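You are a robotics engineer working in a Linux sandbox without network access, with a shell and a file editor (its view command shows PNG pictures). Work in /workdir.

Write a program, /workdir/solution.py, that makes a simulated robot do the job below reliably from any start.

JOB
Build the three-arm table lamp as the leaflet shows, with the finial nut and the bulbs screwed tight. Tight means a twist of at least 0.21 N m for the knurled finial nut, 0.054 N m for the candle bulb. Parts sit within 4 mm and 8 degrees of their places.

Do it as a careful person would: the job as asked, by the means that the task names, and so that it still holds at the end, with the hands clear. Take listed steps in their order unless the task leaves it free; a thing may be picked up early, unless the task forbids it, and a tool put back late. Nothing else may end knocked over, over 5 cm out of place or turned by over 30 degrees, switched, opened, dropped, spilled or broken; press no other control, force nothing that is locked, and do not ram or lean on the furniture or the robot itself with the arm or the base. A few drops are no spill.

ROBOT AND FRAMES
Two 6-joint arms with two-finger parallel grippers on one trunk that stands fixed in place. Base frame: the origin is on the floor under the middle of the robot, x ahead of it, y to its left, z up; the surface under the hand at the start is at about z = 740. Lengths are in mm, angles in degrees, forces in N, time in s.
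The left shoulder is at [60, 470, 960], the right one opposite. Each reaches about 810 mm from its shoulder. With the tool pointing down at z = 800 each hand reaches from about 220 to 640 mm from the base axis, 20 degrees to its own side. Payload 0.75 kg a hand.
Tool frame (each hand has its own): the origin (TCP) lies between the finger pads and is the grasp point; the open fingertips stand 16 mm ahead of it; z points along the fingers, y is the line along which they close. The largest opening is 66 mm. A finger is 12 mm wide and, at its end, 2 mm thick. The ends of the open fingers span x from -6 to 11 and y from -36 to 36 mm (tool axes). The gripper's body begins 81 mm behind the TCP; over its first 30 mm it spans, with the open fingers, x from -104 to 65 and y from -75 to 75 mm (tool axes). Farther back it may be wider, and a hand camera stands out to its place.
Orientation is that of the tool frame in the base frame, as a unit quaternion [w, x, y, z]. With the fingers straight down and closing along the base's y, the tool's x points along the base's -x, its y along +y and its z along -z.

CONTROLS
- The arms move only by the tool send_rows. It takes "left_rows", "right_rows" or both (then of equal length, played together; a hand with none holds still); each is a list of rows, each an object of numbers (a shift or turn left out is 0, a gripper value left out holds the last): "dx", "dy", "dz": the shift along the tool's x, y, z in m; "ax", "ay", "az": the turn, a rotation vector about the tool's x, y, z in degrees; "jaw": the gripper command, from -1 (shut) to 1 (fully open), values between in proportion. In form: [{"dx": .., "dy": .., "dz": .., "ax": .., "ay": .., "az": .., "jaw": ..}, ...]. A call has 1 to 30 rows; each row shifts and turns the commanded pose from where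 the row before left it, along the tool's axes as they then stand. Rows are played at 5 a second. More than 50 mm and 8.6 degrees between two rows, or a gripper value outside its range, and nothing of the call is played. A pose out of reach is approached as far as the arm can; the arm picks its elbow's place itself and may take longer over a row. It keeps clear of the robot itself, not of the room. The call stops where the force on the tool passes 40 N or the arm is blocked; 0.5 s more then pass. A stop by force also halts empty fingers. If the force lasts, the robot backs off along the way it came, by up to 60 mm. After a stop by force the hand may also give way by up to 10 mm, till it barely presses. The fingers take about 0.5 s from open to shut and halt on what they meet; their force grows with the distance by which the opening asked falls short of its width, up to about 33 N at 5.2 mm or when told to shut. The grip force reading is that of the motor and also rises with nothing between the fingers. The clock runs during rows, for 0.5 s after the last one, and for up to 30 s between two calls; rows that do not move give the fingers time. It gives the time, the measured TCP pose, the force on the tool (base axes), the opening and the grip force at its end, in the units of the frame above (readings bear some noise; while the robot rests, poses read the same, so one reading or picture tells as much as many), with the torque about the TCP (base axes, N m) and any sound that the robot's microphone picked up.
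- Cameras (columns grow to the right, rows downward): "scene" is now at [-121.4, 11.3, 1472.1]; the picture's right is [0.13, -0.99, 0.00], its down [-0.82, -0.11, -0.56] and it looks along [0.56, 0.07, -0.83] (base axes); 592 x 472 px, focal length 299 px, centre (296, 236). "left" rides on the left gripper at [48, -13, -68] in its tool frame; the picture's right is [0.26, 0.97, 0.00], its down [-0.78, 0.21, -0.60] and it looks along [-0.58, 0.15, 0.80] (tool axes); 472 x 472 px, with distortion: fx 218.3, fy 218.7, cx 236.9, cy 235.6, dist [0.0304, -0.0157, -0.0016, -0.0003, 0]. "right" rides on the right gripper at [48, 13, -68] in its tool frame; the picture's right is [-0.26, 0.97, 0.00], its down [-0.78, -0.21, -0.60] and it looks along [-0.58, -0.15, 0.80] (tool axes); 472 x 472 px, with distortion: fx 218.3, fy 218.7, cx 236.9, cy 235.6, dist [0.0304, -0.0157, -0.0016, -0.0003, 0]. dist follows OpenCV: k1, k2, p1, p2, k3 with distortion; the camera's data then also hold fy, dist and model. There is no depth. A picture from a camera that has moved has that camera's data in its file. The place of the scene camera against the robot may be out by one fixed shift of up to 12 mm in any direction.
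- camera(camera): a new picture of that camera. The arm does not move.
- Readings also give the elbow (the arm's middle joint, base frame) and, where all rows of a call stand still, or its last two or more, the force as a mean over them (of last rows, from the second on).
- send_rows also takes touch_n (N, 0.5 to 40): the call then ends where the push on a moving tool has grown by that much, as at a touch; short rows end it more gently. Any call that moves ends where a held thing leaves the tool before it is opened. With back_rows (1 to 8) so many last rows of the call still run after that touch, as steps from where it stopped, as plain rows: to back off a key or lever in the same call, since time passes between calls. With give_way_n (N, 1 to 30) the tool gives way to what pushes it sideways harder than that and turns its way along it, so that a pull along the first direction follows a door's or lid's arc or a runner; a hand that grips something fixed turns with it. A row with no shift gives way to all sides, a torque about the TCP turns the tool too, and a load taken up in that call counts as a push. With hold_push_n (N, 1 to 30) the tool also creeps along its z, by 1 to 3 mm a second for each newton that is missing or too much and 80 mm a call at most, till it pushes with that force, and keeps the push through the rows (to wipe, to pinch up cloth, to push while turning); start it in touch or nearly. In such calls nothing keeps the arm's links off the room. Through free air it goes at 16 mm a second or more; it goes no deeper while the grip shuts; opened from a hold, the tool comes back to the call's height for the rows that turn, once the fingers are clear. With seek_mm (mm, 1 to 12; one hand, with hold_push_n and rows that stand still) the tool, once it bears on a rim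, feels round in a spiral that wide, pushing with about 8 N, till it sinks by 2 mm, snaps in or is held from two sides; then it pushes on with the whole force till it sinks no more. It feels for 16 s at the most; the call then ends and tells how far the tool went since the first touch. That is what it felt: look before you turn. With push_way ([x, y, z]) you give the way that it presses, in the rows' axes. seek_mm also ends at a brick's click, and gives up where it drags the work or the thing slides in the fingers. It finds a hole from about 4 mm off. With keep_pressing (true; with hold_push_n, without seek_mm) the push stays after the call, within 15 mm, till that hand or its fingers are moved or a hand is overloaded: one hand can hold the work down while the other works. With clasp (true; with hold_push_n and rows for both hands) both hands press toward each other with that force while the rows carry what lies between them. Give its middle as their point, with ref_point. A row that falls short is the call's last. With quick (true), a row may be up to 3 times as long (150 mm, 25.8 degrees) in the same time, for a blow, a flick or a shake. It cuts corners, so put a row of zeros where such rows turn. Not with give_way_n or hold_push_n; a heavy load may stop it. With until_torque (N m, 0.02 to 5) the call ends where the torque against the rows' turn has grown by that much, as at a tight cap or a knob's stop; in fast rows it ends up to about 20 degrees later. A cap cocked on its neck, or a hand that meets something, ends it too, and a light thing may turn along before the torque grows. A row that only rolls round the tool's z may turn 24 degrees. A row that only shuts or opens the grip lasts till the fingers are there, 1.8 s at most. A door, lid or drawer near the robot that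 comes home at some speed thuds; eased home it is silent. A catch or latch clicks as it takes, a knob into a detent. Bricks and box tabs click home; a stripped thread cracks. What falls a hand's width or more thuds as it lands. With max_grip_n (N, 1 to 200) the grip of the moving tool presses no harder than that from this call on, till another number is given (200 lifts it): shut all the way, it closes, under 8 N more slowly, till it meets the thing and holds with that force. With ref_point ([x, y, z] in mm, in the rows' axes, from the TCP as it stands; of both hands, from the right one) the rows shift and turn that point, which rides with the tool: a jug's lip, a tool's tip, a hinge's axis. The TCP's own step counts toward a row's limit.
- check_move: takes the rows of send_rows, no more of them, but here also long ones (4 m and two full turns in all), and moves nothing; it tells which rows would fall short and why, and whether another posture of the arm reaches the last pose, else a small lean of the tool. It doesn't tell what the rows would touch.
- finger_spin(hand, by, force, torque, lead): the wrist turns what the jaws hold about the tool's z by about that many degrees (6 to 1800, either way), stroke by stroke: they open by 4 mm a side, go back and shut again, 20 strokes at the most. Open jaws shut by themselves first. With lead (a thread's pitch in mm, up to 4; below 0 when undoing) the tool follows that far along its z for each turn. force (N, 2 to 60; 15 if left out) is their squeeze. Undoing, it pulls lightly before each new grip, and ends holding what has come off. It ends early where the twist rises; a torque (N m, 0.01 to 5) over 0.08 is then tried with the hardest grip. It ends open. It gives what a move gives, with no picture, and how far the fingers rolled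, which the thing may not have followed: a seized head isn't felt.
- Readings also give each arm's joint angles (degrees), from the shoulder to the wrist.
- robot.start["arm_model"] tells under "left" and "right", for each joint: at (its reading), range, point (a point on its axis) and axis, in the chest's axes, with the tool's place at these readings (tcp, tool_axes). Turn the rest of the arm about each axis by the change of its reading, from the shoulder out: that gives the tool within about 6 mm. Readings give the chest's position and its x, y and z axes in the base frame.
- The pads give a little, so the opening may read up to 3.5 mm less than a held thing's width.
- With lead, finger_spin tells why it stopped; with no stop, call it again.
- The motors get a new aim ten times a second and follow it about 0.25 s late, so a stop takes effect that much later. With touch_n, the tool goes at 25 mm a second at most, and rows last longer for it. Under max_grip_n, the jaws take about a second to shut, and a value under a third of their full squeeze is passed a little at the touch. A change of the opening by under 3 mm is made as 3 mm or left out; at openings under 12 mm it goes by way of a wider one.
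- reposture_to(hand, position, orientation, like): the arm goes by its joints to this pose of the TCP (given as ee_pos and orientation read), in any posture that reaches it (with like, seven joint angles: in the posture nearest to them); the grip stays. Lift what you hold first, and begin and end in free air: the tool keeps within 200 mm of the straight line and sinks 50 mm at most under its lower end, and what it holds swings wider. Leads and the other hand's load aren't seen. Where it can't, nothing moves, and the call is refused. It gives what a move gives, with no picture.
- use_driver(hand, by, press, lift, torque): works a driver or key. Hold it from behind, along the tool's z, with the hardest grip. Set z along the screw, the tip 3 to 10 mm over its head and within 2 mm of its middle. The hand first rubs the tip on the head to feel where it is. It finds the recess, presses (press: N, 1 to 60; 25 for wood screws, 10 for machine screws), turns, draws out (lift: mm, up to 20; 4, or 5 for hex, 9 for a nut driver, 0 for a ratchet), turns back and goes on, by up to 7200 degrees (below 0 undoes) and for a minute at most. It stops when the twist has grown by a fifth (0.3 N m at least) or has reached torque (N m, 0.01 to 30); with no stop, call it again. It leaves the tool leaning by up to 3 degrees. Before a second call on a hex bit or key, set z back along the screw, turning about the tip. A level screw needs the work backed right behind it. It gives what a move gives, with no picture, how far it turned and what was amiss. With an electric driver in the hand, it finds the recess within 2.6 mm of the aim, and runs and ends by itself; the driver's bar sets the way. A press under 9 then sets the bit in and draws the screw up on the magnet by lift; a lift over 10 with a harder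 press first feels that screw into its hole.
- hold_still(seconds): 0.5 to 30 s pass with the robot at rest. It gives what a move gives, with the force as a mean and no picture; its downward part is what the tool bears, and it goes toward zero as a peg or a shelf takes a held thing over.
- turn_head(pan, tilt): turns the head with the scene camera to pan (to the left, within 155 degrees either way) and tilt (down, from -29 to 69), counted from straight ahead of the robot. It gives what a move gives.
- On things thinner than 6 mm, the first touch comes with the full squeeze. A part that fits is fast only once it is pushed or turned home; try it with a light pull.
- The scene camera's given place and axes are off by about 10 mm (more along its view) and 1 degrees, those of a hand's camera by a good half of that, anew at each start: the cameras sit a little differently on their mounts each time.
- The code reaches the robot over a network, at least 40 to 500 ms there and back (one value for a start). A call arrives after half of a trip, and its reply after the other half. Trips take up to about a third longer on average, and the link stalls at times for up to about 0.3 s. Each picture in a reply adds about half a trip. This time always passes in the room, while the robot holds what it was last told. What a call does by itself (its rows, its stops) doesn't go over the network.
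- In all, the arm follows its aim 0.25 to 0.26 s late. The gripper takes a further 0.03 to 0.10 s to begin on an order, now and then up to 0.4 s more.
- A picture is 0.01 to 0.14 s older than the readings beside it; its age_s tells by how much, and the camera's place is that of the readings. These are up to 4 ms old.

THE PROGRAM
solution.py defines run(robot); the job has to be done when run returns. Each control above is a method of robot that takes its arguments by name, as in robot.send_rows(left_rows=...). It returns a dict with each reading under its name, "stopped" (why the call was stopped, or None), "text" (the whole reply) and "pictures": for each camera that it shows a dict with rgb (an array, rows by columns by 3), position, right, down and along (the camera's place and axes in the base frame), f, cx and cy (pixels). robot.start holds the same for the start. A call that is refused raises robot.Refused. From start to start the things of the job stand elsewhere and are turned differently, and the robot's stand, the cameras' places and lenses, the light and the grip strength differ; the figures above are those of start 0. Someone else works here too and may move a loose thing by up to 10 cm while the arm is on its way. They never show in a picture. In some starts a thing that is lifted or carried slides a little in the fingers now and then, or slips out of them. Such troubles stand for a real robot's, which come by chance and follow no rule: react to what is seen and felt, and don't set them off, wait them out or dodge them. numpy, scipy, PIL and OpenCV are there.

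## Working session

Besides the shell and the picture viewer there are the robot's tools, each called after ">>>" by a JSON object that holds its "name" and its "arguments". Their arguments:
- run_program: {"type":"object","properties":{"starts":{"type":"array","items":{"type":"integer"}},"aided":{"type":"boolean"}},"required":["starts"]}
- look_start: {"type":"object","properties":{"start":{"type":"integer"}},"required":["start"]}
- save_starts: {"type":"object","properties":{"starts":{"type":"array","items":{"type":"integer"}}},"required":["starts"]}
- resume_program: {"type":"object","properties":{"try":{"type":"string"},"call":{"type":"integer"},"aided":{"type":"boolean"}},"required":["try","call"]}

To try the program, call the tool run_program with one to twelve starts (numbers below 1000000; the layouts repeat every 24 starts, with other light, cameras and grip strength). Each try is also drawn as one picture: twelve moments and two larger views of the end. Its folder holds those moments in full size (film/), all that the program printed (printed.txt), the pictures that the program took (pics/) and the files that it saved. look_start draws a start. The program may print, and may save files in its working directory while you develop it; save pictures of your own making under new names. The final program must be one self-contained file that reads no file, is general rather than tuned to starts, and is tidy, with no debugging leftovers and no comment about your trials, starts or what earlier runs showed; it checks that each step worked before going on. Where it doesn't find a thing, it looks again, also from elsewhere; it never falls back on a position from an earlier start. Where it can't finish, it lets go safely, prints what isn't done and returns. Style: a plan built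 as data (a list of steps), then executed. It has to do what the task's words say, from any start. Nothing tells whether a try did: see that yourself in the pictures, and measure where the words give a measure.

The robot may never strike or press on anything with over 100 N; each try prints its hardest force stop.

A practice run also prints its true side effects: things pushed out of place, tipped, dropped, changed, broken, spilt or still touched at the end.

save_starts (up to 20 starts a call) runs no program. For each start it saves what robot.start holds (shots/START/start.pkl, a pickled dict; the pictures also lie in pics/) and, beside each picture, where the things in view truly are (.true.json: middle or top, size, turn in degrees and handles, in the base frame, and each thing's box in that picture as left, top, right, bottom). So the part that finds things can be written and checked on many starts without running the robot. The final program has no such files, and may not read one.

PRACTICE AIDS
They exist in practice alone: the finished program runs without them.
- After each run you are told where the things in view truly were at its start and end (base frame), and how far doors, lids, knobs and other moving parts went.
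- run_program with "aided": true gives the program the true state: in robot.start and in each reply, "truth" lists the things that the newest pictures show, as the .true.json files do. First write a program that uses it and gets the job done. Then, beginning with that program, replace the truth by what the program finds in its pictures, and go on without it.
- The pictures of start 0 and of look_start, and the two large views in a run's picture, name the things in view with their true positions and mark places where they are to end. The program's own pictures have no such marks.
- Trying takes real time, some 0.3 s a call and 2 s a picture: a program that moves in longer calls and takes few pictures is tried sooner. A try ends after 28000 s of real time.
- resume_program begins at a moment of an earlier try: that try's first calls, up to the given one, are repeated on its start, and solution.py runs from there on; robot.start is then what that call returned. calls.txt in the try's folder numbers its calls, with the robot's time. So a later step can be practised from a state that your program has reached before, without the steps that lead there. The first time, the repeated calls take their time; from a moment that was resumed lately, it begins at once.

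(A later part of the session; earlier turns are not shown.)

```bash
cd /workdir/dev; cat wrap.py build.py lib.py ed.py; ls; ls ../runs | tail -5; head -c 9000 ../runs/040_start0/log.txt
```

```text
# ================================================================== development wrapper
import pickle, time, traceback, os
from PIL import Image
np.set_printoptions(suppress=True, linewidth=200, precision=1, floatmode="fixed")
TRUE_NAMES={'lamp foot':'foot','brass stem':'stem','china bead':'bead','lamp hub':'hub','hub cover':'cover','lamp arm':'arm','drip pan':'pan','candle sleeve':'sleeve','tulip shade':'shade'}
class Dev: job=None; n=0; last=None; truth=[]; out=None; crops=[]; records=[]; depth=0; number=0
def say(*a): print(f"{Dev.n:4d} {Dev.last['clock']:6.0f}",*a,file=Dev.out,flush=True)
def things_of(t):
    if isinstance(t,dict): return t['things'] if 'things' in t else [x for v in t.values() for x in things_of(v)]
    return [x for v in t for x in ([v] if 'name' in v else things_of(v))]
class Spy:
    def __init__(s,robot): s.r=robot; s.start=robot.start; s.Refused=robot.Refused; Dev.last=robot.start if 'clock' in robot.start else dict(clock=0)
    def __getattr__(s,name):
        def call(**kw):
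            r=getattr(s.r,name)(**kw); Dev.n+=1
            if 'left_ee_pos' in r: Dev.last=r
            if r.get('truth') and name=='camera': Dev.truth=things_of(r['truth'])
            if r.get('stopped'): say('STOPPED',r['stopped'])
            for k in r:
                if 'sound' in k or 'out of reach' in k: say('NOTE',k,r[k])
            return r
        return call
def crop(v,parts,text,size=200,others=()):
    px=v.pixels(np.vstack([p.skin for p in parts])); px=px[(px>-500).all(1)]; px=np.clip(px,-20,492) if len(px) else np.zeros((1,2)); c=(px.min(0)+px.max(0))/2; r=max((px.max(0)-px.min(0)).max()/2*1.2,25); s=size/(2*r); o=c-r
    im=cv2.warpAffine(np.clip((v.rgb/255)**.75*255,0,255).astype(np.uint8),np.array([[s,0,(.5-o[0])*s-.5],[0,s,(.5-o[1])*s-.5]]),(size,size),flags=cv2.INTER_LINEAR)
    L=sight(v,[(p.shape,p.pose) for p in parts],[(p.shape,p.pose) for p in others])
    for p in v.pixels(L.points):
        q=np.round((p-o+.5)*s-.5).astype(int)
        if (q>=0).all() and (q<size).all(): im[q[1],q[0]]=(255,0,0)
    cv2.putText(im,text,(2,12),0,.4,(0,0,0),3); cv2.putText(im,text,(2,12),0,.4,(255,255,255),1); return im
def flush_crops(name):
    if Dev.crops:
        ims=Dev.crops+[0*Dev.crops[0]]*(-len(Dev.crops)%8); Image.fromarray(np.vstack([np.hstack(ims[i:i+8]) for i in range(0,len(ims),8)])).save(f'crops_{name}.jpg',quality=88)
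    pickle.dump(Dev.records,open(f'fits_{name}.pkl','wb')); Dev.crops=[]; Dev.records=[]
def true_of(part):
    T=[t for t in Dev.truth if TRUE_NAMES.get(t['name'])==part.kind]
    if not T: return ''
    c=lambda t:np.array(t['centre'],float); t=min(T,key=lambda t:length(c(t)-part.middle)); F=[t for t in Dev.truth if t['name']=='lamp foot']
    d=part.middle-c(t)
    return f"true {c(t)} tilt {t['tilt']}"+(f" relerr {d-(Dev.job.foot.middle-c(F[0]))}" if F and part.kind!='foot' else f" err {d}")
def logged(name):
    inner=globals()[name]
    def outer(parts,views,axes,spread,others=(),*a,**k):
        Dev.depth+=1; t=time.process_time()
        try: f=inner(parts,views,axes,spread,others,*a,**k)
        finally: Dev.depth-=1
        import sys; who=sys._getframe(1).f_code.co_name
        if Dev.depth==0 and who!='settle':
            moved=[Part(p.kind,f.motion@p.pose) for p in parts]
            say('  ',who,parts[0].kind,f.step,f'sup {f.support:.2f} n {f.count}',true_of(moved[0]),f'{time.process_time()-t:.1f}s')
            Dev.records.append(dict(who=who,parts=[(p.kind,p.pose) for p in parts],others=[(p.kind,p.pose) for p in others],axes=axes,spread=spread,step=f.step,support=f.support,truth=Dev.truth,
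                views=[(v.number,v.arm.side,v.joints,v.opening,v.focal,v.centre,v.distortion) for v in views]))
            Dev.crops.append(crop(views[-1],moved,f'{views[-1].number} {who[:9]} {parts[0].kind} {f.support:.2f}',others=others))
        return f
    globals()[name]=outer
logged('fit'); logged('best_fit')
def patch(cls,name,before=None,after=None):
    inner=getattr(cls,name)
    def outer(*a,**k):
        if before: before(*a,**k)
        r=inner(*a,**k)
        if after: after(r,*a,**k)
        return r
    setattr(cls,name,outer)
patch(Hand,'look',after=lambda v,h:setattr(v,'number',Dev.n))
def feel(h): return f"F {np.array(Dev.last[h.side+'_wrist_force'])} w {h.opening}"
patch(Hand,'glide',after=lambda r,h,T,speed=.4,free=True:say('   glide',h.side,h.pose[:3,3],'miss',h.pose[:3,3]-T[:3,3],f'{length(to_step(inverse(T)@h.pose)[3:]):.1f}',feel(h)))
patch(Hand,'swing',after=lambda r,h,c,o=None:say('   swing',h.side,len(c),h.pose[:3,3],h.joints.round().astype(int),'miss',h.pose[:3,3]-h.arm.tool(c[-1])[:3,3]))
patch(Hand,'twirl',after=lambda r,h,c,d,*a,**k:say('   twirl',h.side,round(d),f'q6 {h.joints[5]:.0f} z {h.pose[2,3]:.1f} twist {-h.twist:.2f}',feel(h)))
patch(Hand,'shut',after=lambda r,h,f:say('   shut',h.side,feel(h),Dev.last[h.side+'_gripper_force']))
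patch(Planner,'next_leg',after=lambda r,s,part,goal:say(' plan',part.kind,'held' if part.host in s.hands else 'loose',part.middle,'->',r[1].pose[:3,3],r[0].hand.side,f'lean {angle_between((r[1].pose@r[0].grasp)[:3,2],-UP):.0f} camera {"up" if (r[1].pose@r[0].grasp)[2,0]>0 else "down"} cost {r[0].cost:.0f}',np.array(r[0].openings,float)))
patch(Worker,'search',before=lambda s,p:say(' SEARCH',p.kind,p.middle),after=lambda r,s,p:say(' FOUND',p.kind,p.middle,p.pose[:3,2],true_of(p)))
patch(Trouble,'__init__',before=lambda s,*a:say('TROUBLE',*a))
def dump(job):
    P=job.room.parts; host=lambda p:None if p.host is None else p.host.side if p.host in job.hands else P.index(p.host)
    return dict(parts=[(p.kind,p.seat,host(p),p.support,p.lost,p.tight) for p in P],fixed=job.room.fixed,mat=job.room.mat.__dict__,site=job.site,shunned=job.planner.shunned,n=Dev.n,
        hands=[({k:v for k,v in h.__dict__.items() if k not in('robot','arm','load','view')},h.arm.__dict__) for h in job.hands])
def restore(job,S):
    P=[Part(k,seat,None,sup,lost,tight) for k,seat,_,sup,lost,tight in S['parts']]
    for p,e in zip(P,S['parts']):
        p.host=None if e[2] is None else job.hands[e[2]=='right'] if isinstance(e[2],str) else P[e[2]]
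        if isinstance(e[2],str): p.host.load=p
    mat=Mat.__new__(Mat); mat.__dict__.update(S['mat']); job.room=Room(mat,P,S['fixed']); job.planner=Planner(job.room,job.hands); job.foot=job.planner.foot; job.site=S['site']; job.planner.shunned=S['shunned']; Dev.n=S['n']
    for h,(d,a) in zip(job.hands,S['hands']): h.__dict__.update(d); h.arm.__dict__.update(a)
real_carry_out,real_run=carry_out,run
class Done(BaseException): pass
def carry_out(job,step):
    Dev.job=job; k=Dev.number; Dev.number+=1
    if RESUME and k==0:
        restore(job,pickle.load(open(RESUME[0],'rb')))
    if RESUME and k<RESUME[1]: return True
    if k>=STOP: raise Done
    if job.room: pickle.dump(dump(job),open(f'state_{k}.pkl','wb'))
    say('STEP',k,*step,f'cpu {time.process_time():.0f}')
    try: return real_carry_out(job,step)
    finally:
        flush_crops(k)
        if k==0 and job.room: say('found',' '.join(f'{p.kind}:{p.support:.2f}' for p in job.room.parts))
def run(robot):
    Dev.out=open('log.txt','w')
    if 'left_ee_pos' not in robot.start:
        S=pickle.load(open(RESUME[0],'rb')); robot.start.update({f'{s}_{k}':v for s in('left','right') for k,v in dict(orientation=[0,0,1,0],ee_pos=[300,0,1000],gripper_width=66,torque=[0,0,0]).items()})
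    try: real_run(Spy(robot))
    except Done: pickle.dump(dump(Dev.job),open(f'state_{STOP}.pkl','wb')); say('STEP',STOP,'(stop)')
    except Exception: say(traceback.format_exc()); print(traceback.format_exc()[-500:])
    say('END',f'cpu {time.process_time():.0f}')
"""build.py final | dev [stop] | resume RUN STEP [stop]"""
import sys,glob,pickle
code=''.join(open(f).read() for f in sorted(glob.glob('/workdir/dev/src/*.py'))); a=sys.argv[1:]
if a[0]=='dev': code+=f"\nRESUME,STOP=None,{a[1] if a[1:] else 99}\n"+open('/workdir/dev/wrap.py').read()
if a[0]=='resume':
    f=f'/workdir/runs/{a[1]}/state_{a[2]}.pkl'; code+=f"\nRESUME,STOP=({f!r},{a[2]}),{a[3] if a[3:] else 99}\n"+open('/workdir/dev/wrap.py').read(); print('resume',a[1],'call',pickle.load(open(f,'rb'))['n'])
compile(code,'solution.py','exec'); open('/workdir/solution.py','w').write(code)
"""dev loader: executes the source modules into this namespace"""
import glob, os, json, pickle, sys, time
for _f in sorted(glob.glob('/workdir/dev/src/*.py')):
    exec(compile(open(_f).read(), _f, 'exec'), globals())
np.set_printoptions(suppress=True, linewidth=200, precision=2)
from PIL import Image
def cam_of(P):
    T=shift(P['position']); u,_,v=np.linalg.svd(np.array([P['right'],P['down'],P['along']]).T); T[:3,:3]=u@v; return T
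def load_views(run,upto=999):
    arms=[Arm('left'),Arm('right')]; V=[]; L=pickle.load(open(f'/workdir/runs/{run}/log.pkl','rb'))
    for i,e in enumerate(L[:upto]):
        if e['name']=='camera' and e['kw']['camera']!='scene':
            h=e['kw']['camera']; a=arms[h=='right']; P=e['r']['pictures'][h]
            v=View(a,P,a.backward(cam_of(P)@inverse(a.given_mount)),e['last'][h+'_gripper_width']); v.index=i; V.append(v)
    return arms,V
def montage(ims,out,cols=4,scale=1.0):
    ims=[cv2.resize(np.ascontiguousarray(i),None,fx=scale,fy=scale,interpolation=cv2.INTER_AREA if scale<1 else cv2.INTER_CUBIC) for i in ims]
    h=max(i.shape[0] for i in ims); w=max(i.shape[1] for i in ims); W=np.zeros((h*-(-len(ims)//cols),w*cols,3),np.uint8)
    for j,i in enumerate(ims): W[j//cols*h:j//cols*h+i.shape[0],j%cols*w:j%cols*w+i.shape[1]]=i if i.ndim==3 else i[...,None]
    Image.fromarray(W).save(out if out[0]=='/' else '/workdir/dev/'+out)
S7=[0,3,5,6,9,10,13,14,19,20,21,23]
def calibrated(n):
    run=f'007_start{n}'; arms,V=load_views(run,38); E,P=pickle.load(open(f'/workdir/dev/cal_{run}.pkl','rb'))
    for a,e in zip(arms,E): a.errors=e
    for v in V: v.place()
    for a in arms: balance_colours(a,V)
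    return arms,V,P
def truth_of(n): return json.load(open(glob.glob(f'/workdir/shots/{n%24}/pics/*scene*.true.json')[0]))['things']
NAMES={'lamp foot':'foot','brass stem':'stem','china bead':'bead','lamp hub':'hub','hub cover':'cover','lamp arm':'arm','drip pan':'pan','candle sleeve':'sleeve','tulip shade':'shade'}
def ortho(v,T,ur,vr,s=3,gamma=1):
    u,w=np.meshgrid(np.arange(ur[0],ur[1],1/s),np.arange(vr[1],vr[0],-1/s))
    px=v.pixels(carried(T,np.stack([u,w,0*u],-1).reshape(-1,3))).reshape(u.shape+(2,)).astype(np.float32)
    return cv2.remap(np.clip((v.rgb/255.)**gamma*255,0,255).astype(np.uint8),px,None,cv2.INTER_CUBIC)
def draw(v,parts,im,s=1,o=(0,0),col=(255,0,0),others=()):
    L=sight(v,[(p.shape,p.pose) for p in parts],[(p.shape,p.pose) for p in others])
    for p,n in zip(v.pixels(L.points),L.normals):
        q=(p-o+.5)*s-.5; t=n[::-1]*[1,-1]*1.2
        cv2.line(im,tuple(((q-t)*16).astype(int).tolist()),tuple(((q+t)*16).astype(int).tolist()),col,1,cv2.LINE_AA,4)
    return im
def crop(v,parts,size=300,pad=1.25,others=(),gamma=.75,text=''):
    px=v.pixels(np.vstack([p.skin for p in parts])); px=px[(px>-500).all(1)]; px=np.clip(px,-20,492) if len(px) else np.zeros((1,2)); c=(px.min(0)+px.max(0))/2; r=max((px.max(0)-px.min(0)).max()/2*pad,12); s=size/(2*r); o=c-r
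    im=cv2.warpAffine(np.clip((v.rgb/255)**gamma*255,0,255).astype(np.uint8),np.array([[s,0,(.5-o[0])*s-.5],[0,s,(.5-o[1])*s-.5]]),(size,size),flags=cv2.INTER_CUBIC)
    im=draw(v,parts,im,s,o,others=others); cv2.putText(im,text,(2,12),0,.42,(0,0,0),3); cv2.putText(im,text,(2,12),0,.42,(255,255,255),1); return im
def tilt_of(T): return float(angle_between(T[:3,2],UP))
def room_of(n):
    m,leaf,cl,arms=pickle.load(open(f'/workdir/dev/room_{n}.pkl','rb')); mat=Mat.__new__(Mat); mat.__dict__.update(m)
    parts=[Part(k,p) for k,p in pickle.load(open(f'/workdir/dev/found_{n}.pkl','rb'))]
    racks=[carried(shift(*p.pose[:2,3],MAT_TOP)@spin(Z,bearing(p.pose[:3,0])),SHAPES['rack'].skin) for p in parts if p.kind=='arm']
    return Room(mat,parts,np.vstack([leaf,cl,*racks])),arms
COL=dict(foot=(200,200,200),stem=(255,160,0),bead=(0,0,255),hub=(255,255,0),arm=(200,170,0),cover=(255,100,0),nut=(255,0,0),pan=(160,120,0),sleeve=(255,255,255),bulb=(0,255,255),shade=(255,120,200))
def topview(room,s=.45,text='',extra=()):
    im=np.zeros((int(680*s),int(1250*s),3),np.uint8); px=lambda p:(np.clip(((830-p[...,0])*s).astype(int),0,im.shape[0]-1),np.clip(((650-p[...,1])*s).astype(int),0,im.shape[1]-1))
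    g=grid_over(*WORK_SPACE,1.5).reshape(-1,3); im[px(g[room.mat.depth(g)>0])]=(20,60,30); im[px(room.fixed)]=(110,110,110)
    for sh in ([60,470],[60,-470]):
        for r in (500,560):
            a=np.linspace(0,6.3,500); im[px(np.c_[sh[0]+r*np.cos(a),sh[1]+r*np.sin(a)])]=(90,90,200)
    for p in sorted(room.parts,key=lambda p:p.middle[2]): im[px(p.skin)]=COL[p.kind]
    for e in extra: im[px(e)]=(0,255,0)
    cv2.putText(im,text,(2,14),0,.5,(255,255,255),1); return im
import os; os.chdir('/workdir/dev')
def sub(f,a,b,n=1):
    import glob; f=glob.glob(f'src/{f}*')[0] if not os.path.exists(f) else f
    s=open(f).read(); assert s.count(a)>=1,(f,a); assert n==0 or s.count(a)==n,(f,s.count(a),a); open(f,'w').write(s.replace(a,b))
a.png
a10.png
a21.png
a23.png
a5.png
a6.png
b.png
ba0.pkl
ba1.pkl
ba1.txt
ba2.pkl
ba2.txt
build.py
c.png
cal0.pkl
cal_006_start0.pkl
cal_007_start0.pkl
cal_007_start10.pkl
cal_007_start13.pkl
cal_007_start14.pkl
cal_007_start19.pkl
cal_007_start20.pkl
cal_007_start21.pkl
cal_007_start23.pkl
cal_007_start3.pkl
cal_007_start5.pkl
cal_007_start6.pkl
cal_007_start9.pkl
dry.py
ed.py
found_0.pkl
found_10.pkl
found_13.pkl
found_14.pkl
found_19.pkl
found_20.pkl
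found_21.pkl
found_23.pkl
found_3.pkl
found_5.pkl
found_6.pkl
found_9.pkl
harness.py
last.py
lib.py
m0.png
m1.png
mkrooms.py
o1.txt
o2.txt
old
poses.pkl
room_0.pkl
room_10.pkl
room_13.pkl
room_14.pkl
room_19.pkl
room_20.pkl
room_21.pkl
room_23.pkl
room_3.pkl
room_5.pkl
room_6.pkl
room_9.pkl
sam.pkl
seq.pkl
src
src_old
state_b.pkl
state_c.pkl
state_d.pkl
state_e.pkl
state_f.pkl
state_g.pkl
state_h.pkl
state_j.pkl
state_k.pkl
state_l.pkl
state_m.pkl
state_n.pkl
state_o.pkl
state_p.pkl
state_q.pkl
state_r.pkl
state_s.pkl
state_t.pkl
state_u.pkl
state_v.pkl
state_w.pkl
state_x.pkl
state_y.pkl
t1.py
t2.py
t3.py
tr_006_start0.pkl
tr_006_start1.pkl
tr_006_start2.pkl
tr_007_start0.pkl
tr_007_start14.pkl
tr_007_start3.pkl
tr_007_start5.pkl
why.py
wrap.py
037_start0
038_start0
039_start0
040_start0
040_start3
   0      0 STEP 0 survey cpu 0
   1      7    swing left 1 [440.5 445.5 973.2] [  17   -5  119  -34   51 -132] miss [-0.1 -1.2 -1.6]
   3     15    swing right 1 [ 437.7 -445.9  973.1] [  17   -5  119  -34   51 -132] miss [-2.9  0.8 -1.7]
   5     20    swing left 1 [ 514.8  374.5 1003.7] [ 25  27  69 -32  95 -70] miss [-0.4  0.4  1.0]
   7     24    swing right 1 [ 516.3 -374.5 1002.5] [ 25  27  69 -32  95 -71] miss [ 1.1 -0.4 -0.2]
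   9     28    swing left 1 [407.7 338.4 995.8] [ 36   8  98 -29  85 -69] miss [1.2 0.9 1.8]
  11     32    swing right 1 [ 407.2 -338.7  998.7] [ 36   8  98 -29  85 -69] miss [ 0.6 -1.3  4.7]
  13     37    swing left 1 [ 516.5  263.3 1015.8] [ 16  44  34  23 115 -50] miss [ 0.0 -1.6  0.4]
  15     42    swing right 1 [ 516.4 -263.7 1012.4] [ 16  43  36  23 114 -50] miss [ 0.0  1.3 -3.0]
  17     48    swing left 1 [ 372.1  484.5 1016.9] [-25  -5 113  37  84  -5] miss [-6.8 -2.1 -1.8]
  19     53    swing right 1 [ 377.3 -486.7 1018.4] [-25  -4 111  38  85  -5] miss [-1.6 -0.1 -0.3]
  21     58    swing left 1 [ 455.2  170.2 1020.7] [30 22 69 18 82 -6] miss [ 2.3 -2.4  4.4]
  23     64    swing right 1 [ 453.1 -170.0 1022.0] [30 21 70 18 82 -6] miss [0.2 2.6 5.7]
  25     68    swing left 1 [ 258.5  270.8 1019.2] [ 59 -11 112 -20  86   8] miss [-1.6  1.5  1.8]
  27     72    swing right 1 [ 261.0 -269.3 1022.2] [ 59 -11 112 -20  86   8] miss [ 0.9 -0.0  4.7]
  29     76    swing left 1 [ 408.1  175.3 1006.2] [43 13 84 -8 74 24] miss [ 2.1  2.3 -0.7]
  31     80    swing right 1 [ 404.9 -173.2 1006.5] [44 13 84 -8 75 25] miss [-1.1 -0.2 -0.4]
  33     85    swing left 1 [421.7 160.6 992.4] [26 32 65 37 98 28] miss [-0.2 -0.5 -0.3]
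  35     89    swing right 1 [ 421.4 -160.1  991.5] [26 32 65 37 98 28] miss [-0.5  0.9 -1.2]
  37     95    swing left 1 [ 515.1  140.7 1008.2] [22 21 88 61 50 77] miss [ 0.4 -1.3 -0.8]
  39    100    swing right 1 [ 513.6 -142.3 1008.1] [22 21 88 61 50 76] miss [-1.1 -0.3 -0.9]
  41    104    swing left 1 [ 506.5  128.8 1007.1] [24 39 51 42 87 99] miss [1.0 0.3 2.3]
  43    108    swing right 1 [ 507.0 -130.6 1006.3] [24 39 51 41 87 99] miss [ 1.5 -2.2  1.4]
  45    112    swing left 1 [ 423.3  128.3 1008.8] [ 34  10  96  33  48 138] miss [-0.8  1.4  3.0]
  47    116    swing right 1 [ 426.4 -125.5 1010.6] [ 34  10  95  33  49 138] miss [2.3 1.4 4.7]
  48    116 found foot:0.61 bead:0.56 arm:0.40 arm:0.40 arm:0.37 pan:0.72 cover:0.67 sleeve:0.66 sleeve:0.66 bulb:0.63 sleeve:0.62 bulb:0.62 bulb:0.62 pan:0.58 pan:0.56 nut:0.56 stem:0.50 hub:0.46 shade:0.42 shade:0.40 shade:0.37
  48    116 STEP 1 mount stem cpu 25
  48    116  plan stem loose [ 376.9 -164.2  767.8] -> [522.4 -42.1 784.2] right lean 45 camera down cost 5 [56.0 56.0]
  49    149    swing left 1 [ 299.5  468.2 1081.0] [  0 -23 109   1  93   0] miss [-1.4 -2.7  0.3]
  50    154    swing right 1 [ 339.7 -129.1  824.2] [ 66  37  94 -42  75 132] miss [-0.1  4.3  3.8]
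  51    154    locate stem [-1.7  1.9 -0.8  0.1 -0.0 -0.0] sup 0.35 n 167 true [ 365.0 -169.0  767.0] tilt 0 relerr [ 0.7 -1.3  0.8] 0.1s
  52    158    glide right [ 357.0 -147.2  794.3] miss [-0.1  0.2 -0.6] 0.3 F [-0.1 -1.4  2.7] w 56.1
  53    158    locate stem [-0.2  0.2  0.2  0.1  0.1 -0.0] sup 0.29 n 339 true [ 365.0 -169.0  767.0] tilt 0 relerr [ 0.5 -1.1  0.9] 0.2s
  54    161    glide right [ 367.8 -155.5  781.0] miss [-0.1  0.8 -0.0] 0.4 F [0.4 2.3 1.8] w 56.1
  55    161    locate stem [ 0.1 -0.2  0.0 -0.0  0.0 -0.0] sup 0.26 n 510 true [ 365.0 -169.0  767.0] tilt 0 relerr [ 0.7 -1.3  1.0] 0.2s
  56    164    glide right [ 373.5 -161.6  774.5] miss [-0.0 -0.7  0.5] 0.4 F [0.9 1.5 0.9] w 56.1
  57    166    shut right F [0.3 1.6 2.5] w 39.6 32.9
  58    170    glide right [ 372.7 -164.3  816.2] miss [-0.7 -2.4 -3.0] 0.1 F [ 3.2  3.6 -5.7] w 39.6
  59    170    examine stem [ 0.8 -0.5  0.5 -0.3  4.4  0.3] sup 0.36 n 155 true [ 364.0 -172.0  809.0] tilt 0 relerr [ 0.7 -0.2  0.3] 0.5s
  59    170  plan stem held [ 374.2 -164.2  808.5] -> [522.4 -42.1 784.2] right lean 50 camera down cost 2 [ 0.0 56.0]
  60    178    swing right 3 [521.1 -44.1 964.6] [ 29  37  66  52  58 -74] miss [-1.4  0.0 -1.5]
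  61    178    examine stem [ 0.2 -0.4 -0.1 -0.0  0.1  0.0] sup 0.31 n 156 true [512.0 -49.0 957.0] tilt 4 relerr [-0.8 -0.9 -0.3] 0.4s
  61    178    locate_lamp foot [-0.5 -0.6  0.8  0.0  0.2 -0.0] sup 0.36 n 45 true [513.0 -50.0 829.0] tilt 0 err [ 8.6  7.5 -0.0] 0.0s
  62    182    glide right [521.8 -45.2 959.7] miss [ 0.2 -0.8 -3.3] 0.4 F [ 9.8  5.9 -1.6] w 39.6
  63    184    glide right [522.8 -44.4 952.4] miss [ 1.2 -0.1  4.5] 0.4 F [ 0.7 -0.3  1.1] w 39.6
  64    184    examine stem [ 0.0  0.1 -0.1 -0.1  0.3  0.2] sup 0.28 n 157 true [514.0 -50.0 945.0] tilt 5 relerr [ 0.0 -0.3 -1.1] 0.4s
  64    184    locate_lamp foot [-0.5 -2.0  1.2 -0.0  0.2 -0.0] sup 0.39 n 98 true [513.0 -50.0 829.0] tilt 0 err [8.2 5.4 1.1] 0.0s
  65    188    glide right [519.7 -45.9 939.0] miss [-1.4  0.5 -1.0] 0.2 F [0.1 0.3 1.1] w 39.6
  66    188    examine stem [-0.0 -0.0  0.1 -0.0  0.0  0.1] sup 0.30 n 158 true [511.0 -51.0 932.0] tilt 5 relerr [ 0.5  1.3 -1.8] 0.4s
  66    188    locate_lamp foot [-0.4 -0.9  0.5  0.1  0.0  0.0] sup 0.48 n 99 true [513.0 -50.0 829.0] tilt 0 err [8.0 4.7 1.6] 0.0s
  67    192    glide right [521.2 -46.9 927.9] miss [0.5 0.5 1.4] 0.2 F [0.4 0.8 2.4] w 39.6
  68    192    examine stem [ 0.1 -0.0 -0.2  0.0  0.3 -0.0] sup 0.30 n 157 true [513.0 -52.0 921.0] tilt 5 relerr [ 0.4  2.2 -2.7] 0.4s
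  68    192    locate_lamp foot [-0.0 -0.5  0.2  0.2  0.0 -0.0] sup 0.59 n 97 true [513.0 -50.0 829.0] tilt 0 err [8.0 4.3 1.8] 0.0s
  69    199    glide right [520.8 -45.3 811.6] miss [0.1 2.4 3.0] 0.5 F [-5.7 -1.8  1.5] w 39.6
  70    199    examine stem [-1.9 -0.3  0.4 -0.2 -1.1  0.2] sup 0.25 n 127 true [512.0 -51.0 805.0] tilt 1 relerr [ 2.0  4.3 -1.9] 0.5s
  70    199    locate_lamp foot [-0.1 -0.7 -2.7  0.9 -0.3  0.0] sup 0.39 n 357 true [513.0 -50.0 829.0] tilt 0 err [ 8.4  4.6 -0.9] 0.0s
  71    202    glide right [522.4 -45.5 811.5] miss [ 1.2  0.4 -0.1] 0.2 F [-6.9 -3.8  1.6] w 39.6
  73    207    glide right [519.5 -82.6 843.0] miss [ 0.9  0.6 -0.7] 0.2 F [ 7.5  4.0 -3.1] w 55.7
  74    207    locate_lamp foot [ 1.4  4.9  0.1 -0.3 -0.2  0.0] sup 0.40 n 540 true [513.0 -50.0 829.0] tilt 0 err [ 9.3  8.4 -0.8] 0.1s
  74    207    confirm stem [ 0.4 -0.3  0.5 -0.3 -0.1 -0.0] sup 0.21 n 169 true [513.0 -50.0 803.0] tilt 0 relerr [-0.0  0.4  0.5] 0.0s
  74    207 STEP 2 mount bead cpu 30
  74    207  plan bead loose [407.9  26.3 764.7] -> [522.3 -41.7 820.2] right lean 22 camera down cost 3 [55.5 55.5]
  75    212    swing right 3 [407.9   4.3 839.2] [ 46  42  70  22  55 -50] miss [0.1 2.4 6.3]
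  76    212    locate bead [-0.9 -0.8 -0.2  0.1 -0.0 -0.0] sup 0.57 n 106 true [400.0  21.0 764.0] tilt 0 relerr [-2.3 -3.8  1.3] 0.0s
  77    215    glide right [409.3  11.3 800.0] miss [ 2.4 -3.0 -0.2] 0.1 F [-3.4 -4.3  1.7] w 55.7
  78    215    locate bead [-0.0  0.4 -0.7  0.2 -0.0 -0.0] sup 0.48 n 203 true [400.0  21.0 764.0] tilt 0 relerr [-2.4 -3.4  0.6] 0.0s
  79    219    glide right [406.2  21.9 779.3] miss [-0.8 -0.4 -1.8] 0.1 F [-4.6 -6.3  1.5] w 55.7
  80    219    locate bead [ 0.0  0.3 -0.5  0.1 -0.0  0.0] sup 0.43 n 297 true [400.0  21.0 764.0] tilt 0 relerr [-2.3 -3.1  0.1] 0.0s
  81    222    glide right [407.0  25.5 771.6] miss [-0.0 -0.9  0.4] 0.0 F [-3.8 -5.0  2.7] w 55.7
  82    224    shut right F [-3.5 -3.3  2.9] w 39.6 32.8
  83    228    glide right [406.9  27.0 812.8] miss [-0.5 -0.3 -4.0] 0.8 F [ 0.4  1.0 -3.7] w 39.6
  84    228    examine bead [ 0.1 -0.3 -0.8 -0.2  1.4  0.0] sup 0.27 n 81 true [400.0  22.0 807.0] tilt 1 relerr [-3.1 -4.4  0.5] 0.3s
  84    228  plan bead held [406.3  25.9 806.7] -> [522.3 -41.7 820.2] right lean 24 camera down cost 1 [ 0.0 55.5]
  85    232    swing right 3 [522.1 -42.1 964.0] [ 36  47  37  18  80 -35] miss [-0.7 -1.6  0.9]
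  86    232    examine bead [ 0.1  0.0 -0.1  0.1 -0.1 -0.0] sup 0.28 n 82 true [514.0 -49.0 953.0] tilt 1 relerr [-1.1 -1.7  2.3] 0.3s
  86    232    locate_lamp foot [-0.5  0.6 -0.9 -0.2  0.2  0.0] sup 0.60 n 395 true [513.0 -50.0 829.0] tilt 0 err [ 8.7  8.6 -1.7] 0.0s
  87    236    glide right [522.7 -38.6 959.7] miss [0.2 1.1 1.6] 0.5 F [-8.5 -6.4 -3.0] w 39.6
  88    238    glide right [523.1 -40.0 945.3] miss [ 0.6 -0.3  2.2] 0.1 F [9.7 7.0 0.9] w 39.6
  89    238    examine bead [ 0.1  0.0 -0.1 -0.0  0.1  0.0] sup 0.30 n 83 true [515.0 -48.0 937.0] tilt 1 relerr [-1.4 -2.1  2.7] 0.3s
  89    238    locate_lamp foot [ 0.3  1.2  0.0 -0.7  0.3 -0.0] sup 0.61 n 796 true [513.0 -50.0 829.0] tilt 0 err [ 8.8  9.1 -1.7] 0.1s
  90    242    glide right [522.2 -37.2 933.3] miss [-0.6  1.1 -0.7] 0.4 F [-2.2 -3.6  3.2] w 39.6
  91    242    examine bead [ 0.0  0.0 -0.1 -0.0  0.1  0.0] sup 0.26 n 82 true [514.0 -45.0 924.0] tilt 1 relerr [-1.3 -4.6  3.2] 0.3s
  91    242    locate_lamp foot [-0.1 -1.0 -0.2 -0.4  0.1 -0.0] sup 0.56 n 797 true [513.0 -50.0 829.0] tilt
```

```bash
cd /workdir/runs; sed -n 98,175p 040_start0/log.txt | cut -c1-200
```

```text
 102    266    glide right [523.7 -38.5 942.6] miss [-0.5  1.2  0.1] 0.3 F [0.5 0.1 1.7] w 39.6
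 103    266    examine bead [-0.6 -0.1  0.6  0.1  3.4 -0.0] sup 0.25 n 84 true [515.0 -46.0 934.0] tilt 6 relerr [-0.4 -2.1  2.7] 0.3s
 103    266    locate_lamp foot [ 0.1  0.1  0.3 -0.4  0.1 -0.0] sup 0.57 n 757 true [513.0 -50.0 829.0] tilt 0 err [ 8.8  8.5 -1.9] 0.1s
 104    270    glide right [523.8 -40.3 931.4] miss [-0.5 -0.7 -2.4] 0.3 F [12.1  8.9  1.4] w 39.6
 105    270    examine bead [-0.4 -0.0  0.4 -0.2  3.5  0.1] sup 0.23 n 83 true [516.0 -48.0 923.0] tilt 6 relerr [-1.5 -2.1  2.4] 0.3s
 105    270    locate_lamp foot [ 0.1  0.4 -0.5 -0.5  0.2 -0.0] sup 0.59 n 766 true [513.0 -50.0 829.0] tilt 0 err [ 8.8  8.8 -2.4] 0.1s
 106    274    glide right [523.5 -35.5 927.4] miss [-0.8  3.6  8.1] 1.0 F [ 4.0  3.1 10.1] w 39.6
 107    274    examine bead [-1.3 -0.2  0.1 -0.3  1.2  0.1] sup 0.18 n 82 true [515.0 -43.0 920.0] tilt 24 relerr [-0.5 -2.3  2.9] 0.3s
 107    274    locate_lamp foot [-0.1 -0.7  0.1 -0.4  0.1 -0.0] sup 0.53 n 723 true [513.0 -50.0 829.0] tilt 0 err [ 8.8  8.3 -2.3] 0.1s
 108    278    glide right [520.9 -40.4 948.3] miss [-1.5 -0.8 -5.2] 0.7 F [-4.5 -3.0 -3.4] w 39.6
 109    280    glide right [523.1 -38.5 947.8] miss [ 1.5 -0.2  5.3] 0.6 F [12.5  8.5 -0.1] w 39.6
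 110    280    examine bead [-0.8 -0.1 -0.0 -0.2  2.0  0.1] sup 0.18 n 82 true [515.0 -46.0 940.0] tilt 26 relerr [-0.8 -1.5  2.7] 0.3s
 110    280    locate_lamp foot [-0.0  0.1 -0.0 -0.3  0.2 -0.0] sup 0.57 n 741 true [513.0 -50.0 829.0] tilt 0 err [ 8.7  8.5 -2.3] 0.1s
 111    284    glide right [522.5 -38.1 937.5] miss [1.0 0.1 4.1] 0.6 F [2.0 0.7 2.4] w 39.6
 112    284    examine bead [-1.3 -0.1 -0.1 -0.1  0.6  0.0] sup 0.16 n 82 true [514.0 -46.0 929.0] tilt 26 relerr [-0.5 -1.4  3.3] 0.3s
 112    284    locate_lamp foot [ 0.1  0.2  0.3 -0.4  0.1 -0.0] sup 0.57 n 739 true [513.0 -50.0 829.0] tilt 0 err [ 8.8  8.5 -2.1] 0.1s
 113    289    glide right [522.7 -36.9 924.5] miss [1.1 1.2 4.8] 0.7 F [ 0.2 -0.8  5.3] w 39.6
 114    289    examine bead [-1.3 -0.2  0.7  0.1  1.5 -0.1] sup 0.17 n 82 true [514.0 -45.0 917.0] tilt 26 relerr [-0.0 -0.8  2.0] 0.3s
 114    289    locate_lamp foot [-0.1 -0.1 -0.1 -0.4  0.1 -0.0] sup 0.56 n 739 true [513.0 -50.0 829.0] tilt 0 err [ 8.8  8.4 -2.2] 0.1s
 115    294    glide right [523.2 -36.5 842.7] miss [0.9 3.2 5.1] 1.4 F [-0.1  0.0  4.1] w 35.2
 116    294    examine bead [-6.3 -0.3 -7.2  0.2 14.7 -0.1] sup 0.16 n 53 true [513.0 -50.0 853.0] tilt 2 relerr [ 1.5  5.4 -6.4] 0.3s
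 116    294    locate_lamp foot [-0.2 -0.5  0.3 -0.3  0.1 -0.0] sup 0.50 n 695 true [513.0 -50.0 829.0] tilt 0 err [ 8.6  8.1 -1.8] 0.1s
 117    301    glide right [521.8 -39.7 941.5] miss [ -0.7   0.2 -11.9] 1.2 F [-4.9 -2.6 -3.0] w 35.2
 118    303    glide right [521.1 -41.0 949.1] miss [-0.2  0.8  6.2] 0.7 F [12.0  8.7 -0.6] w 35.2
 119    303    examine bead [-6.8 -0.1 -6.5  0.0 14.5 -0.0] sup 0.17 n 65 true [511.0 -55.0 960.0] tilt 2 relerr [-0.8  8.9 -7.3] 0.3s
 119    303    locate_lamp foot [ 0.1  0.5  0.1 -0.3  0.1  0.0] sup 0.41 n 751 true [510.0 -49.0 829.0] tilt 0 err [11.6  7.6 -1.7] 0.1s
 120    307    glide right [521.0 -41.8 935.4] miss [-0.4 -0.5  1.4] 0.4 F [1.5 0.8 1.2] w 35.2
 121    307    examine bead [-7.3 -0.3 -7.1  0.0 15.9 -0.0] sup 0.16 n 65 true [511.0 -56.0 945.0] tilt 2 relerr [-1.0  8.3 -5.7] 0.3s
 121    307    locate_lamp foot [-0.4  0.1  0.2 -0.4 -0.0  0.0] sup 0.39 n 767 true [510.0 -49.0 829.0] tilt 0 err [11.4  7.6 -1.5] 0.1s
 122    311    glide right [521.4 -41.4 922.2] miss [ 0.5 -0.3  1.9] 0.1 F [-0.3 -0.3  1.3] w 35.2
 123    311    examine bead [-7.3 -0.3 -7.2  0.0 15.7 -0.1] sup 0.16 n 65 true [511.0 -55.0 932.0] tilt 3 relerr [-0.5  7.5 -6.6] 0.3s
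 123    311    locate_lamp foot [-3.6 -0.6  2.2 -0.6 -0.8  0.0] sup 0.33 n 723 true [510.0 -49.0 829.0] tilt 0 err [8.8 6.7 0.7] 0.1s
 124    317    glide right [524.5 -44.0 843.9] miss [ 6.3 -3.7  3.4] 0.6 F [ 0.5 -1.6  3.2] w 24.4
 125    317    examine bead [ 1.0  0.4  0.6  0.4 -0.0 -0.1] sup 0.06 n 57 true [510.0 -69.0 880.0] tilt 89 relerr [  5.7  15.5 -45.0] 0.3s
 125    317    locate_lamp foot [ 0.9  0.1 -2.3 -0.3  0.0  0.0] sup 0.34 n 644 true [510.0 -49.0 829.0] tilt 0 err [ 8.5  7.1 -1.6] 0.1s
 126    324    glide right [523.8 -39.7 951.4] miss [ 1.6  0.5 -2.5] 0.4 F [-7.6 -4.5 -3.4] w 24.2
 126    324 TROUBLE the bead won't go on
 126    324  plan bead held [523.3 -41.0 943.6] -> [518.6 -41.5 819.4] right lean 25 camera down cost 1 [ 0.0 55.5]
 127    327    swing right 1 [519.3 -40.8 965.3] [41 41 49  3 69  1] miss [-0.3 -0.2  3.1]
 128    327    examine bead [-1.2  0.1 -0.5 -0.0  2.1  0.0] sup 0.06 n 61 true [ 498.0  -60.0 1001.0] tilt 90 relerr [ 12.4  11.8 -40.9] 0.2s
 128    327    locate_lamp foot [-0.0 -0.3 -0.7 -0.1  0.2  0.0] sup 0.62 n 350 true [510.0 -49.0 829.0] tilt 0 err [ 8.3  7.0 -2.3] 0.0s
 129    330    glide right [518.9 -40.8 958.0] miss [-0.7  0.1  0.6] 0.4 F [9.9 8.7 0.0] w 24.2
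 130    333    glide right [519.4 -40.7 944.6] miss [-0.2  0.2  2.2] 0.3 F [1.3 0.5 1.7] w 24.2
 131    333    examine bead [ 0.7  0.2  0.4  0.3 -1.1 -0.1] sup 0.04 n 61 true [498.0 -61.0 980.0] tilt 90 relerr [ 11.5  12.0 -41.7] 0.2s
 131    333    locate_lamp foot [ 0.1  0.1 -0.0 -0.2  0.1 -0.0] sup 0.62 n 705 true [510.0 -49.0 829.0] tilt 0 err [ 8.5  7.1 -2.3] 0.1s
 132    336    glide right [520.0 -39.9 933.9] miss [0.3 0.9 0.5] 0.1 F [1.2 0.9 1.1] w 24.2
 133    336    examine bead [ 0.9  0.1  0.2  0.1 -1.3 -0.0] sup 0.04 n 61 true [499.0 -60.0 970.0] tilt 90 relerr [ 10.8  11.6 -42.2] 0.2s
 133    336    locate_lamp foot [ 0.2  0.2  0.0 -0.3  0.2 -0.0] sup 0.61 n 704 true [510.0 -49.0 829.0] tilt 0 err [ 8.6  7.2 -2.3] 0.1s
 134    341    glide right [518.5 -40.9 918.3] miss [-1.4 -0.4 -1.2] 0.3 F [-2.9 -2.4  0.6] w 24.2
 135    341    examine bead [-0.6 -0.2 -0.0 -0.1 -0.3  0.0] sup 0.04 n 61 true [497.0 -61.0 954.0] tilt 89 relerr [ 12.0  11.7 -40.8] 0.2s
 135    341    locate_lamp foot [ 0.1  0.3  0.2 -0.3  0.2 -0.0] sup 0.60 n 696 true [510.0 -49.0 829.0] tilt 0 err [ 8.7  7.3 -2.1] 0.1s
 136    346    glide right [519.6 -42.4 839.8] miss [-0.4 -2.1  2.2] 0.4 F [-3.0 -3.8  7.0] w 21.8
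 137    346 TROUBLE the bead has left the fingers
 138    352    glide right [521.7 -43.0 948.1] miss [ 2.1 -2.2 -5.4] 0.6 F [ 1.1  1.5 -4.3] w 21.8
 138    352  SEARCH bead [518.4 -43.3 832.0]
 139    358    swing right 1 [495.3 -42.8 959.4] [  49   40   54  -21   72 -123] miss [-2.2  0.5  3.1]
 141    365    swing right 1 [ 476.6 -115.0  941.2] [ 38  41  49   4  93 -19] miss [1.0 2.4 2.2]
 143    370    swing right 1 [434.0 -44.8 939.3] [ 46  49  35   4 100  50] miss [ 1.0 -1.5  0.3]
 145    375    swing right 1 [ 516.9 -175.2  908.0] [ 25  36  67  19  75 -65] miss [-1.5 -0.2 -2.4]
 147    380    swing right 1 [ 403.3 -110.9  913.4] [46 21 91 -2 57 21] miss [-1.0 -1.8  3.0]
 149    386    swing right 1 [ 320.1 -471.7 1086.2] [ -1 -22 108   1  94  -1] miss [ 0.6 -1.2  0.2]
 150    393    swing left 1 [438.5 457.4 970.7] [  17   -5  118  -35   51 -132] miss [3.0 0.3 0.8]
 152    398    swing left 1 [ 511.7  385.3 1000.1] [ 25  27  69 -32  96 -71] miss [-1.5 -0.5  2.0]
 154    402    swing left 1 [403.2 349.2 991.1] [ 36   7  99 -29  84 -69] miss [-0.5  2.7  1.2]
 156    407    swing left 1 [ 520.6  273.6 1019.8] [ 16  44  35  23 115 -49] miss [ 0.0 -2.6 -0.7]
 158    413    swing left 1 [ 376.7  491.3 1023.0] [-25  -5 112  37  85  -5] miss [-4.6 -1.7 -0.8]
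 160    418    swing left 1 [ 458.7  181.9 1022.4] [30 22 70 17 82 -7] miss [0.1 0.3 1.9]
 162    422    swing left 1 [ 258.7  272.4 1019.7] [ 59 -10 111 -20  86   7] miss [ 0.3 -3.1  5.4]
 164    426    swing left 1 [ 408.6  183.7 1007.1] [44 13 84 -8 74 25] miss [-0.8  1.7  0.6]
 166    431    swing left 1 [431.8 169.6 999.0] [26 32 65 37 97 27] miss [ 1.8  0.1 -1.4]
 168    436    swing left 1 [ 525.4  157.9 1014.2] [22 21 88 61 50 77] miss [-0.9  0.3 -2.1]
 170    440    swing left 1 [ 516.8  142.0 1015.5] [24 39 51 41 87 98] miss [2.1 1.4 2.2]
 172    444    swing left 1 [ 431.6  136.6 1012.6] [ 34  10  96  33  49 138] miss [-1.6 -1.1  2.2]
 174    451    swing left 1 [ 299.8  470.2 1081.9] [  0 -23 108   1  93   0] miss [-1.1 -0.6  1.2]
 175    458    swing right 1 [ 459.0 -420.7  989.0] [  18   -5  119  -35   51 -132] miss [0.4 5.7 3.9]
 177    463    swing right 1 [ 530.9 -355.2 1010.2] [ 25  27  69 -33  96 -71] miss [-0.4  1.0  2.0]
 179    467    swing right 1 [ 423.1 -320.6 1001.9] [ 36   8  98 -29  85 -69] miss [ 0.5 -2.2  3.3]
 181    472    swing right 1 [ 527.3 -247.4 1007.4] [ 16  44  34  23 115 -49] miss [1.7 1.9 0.3]
```

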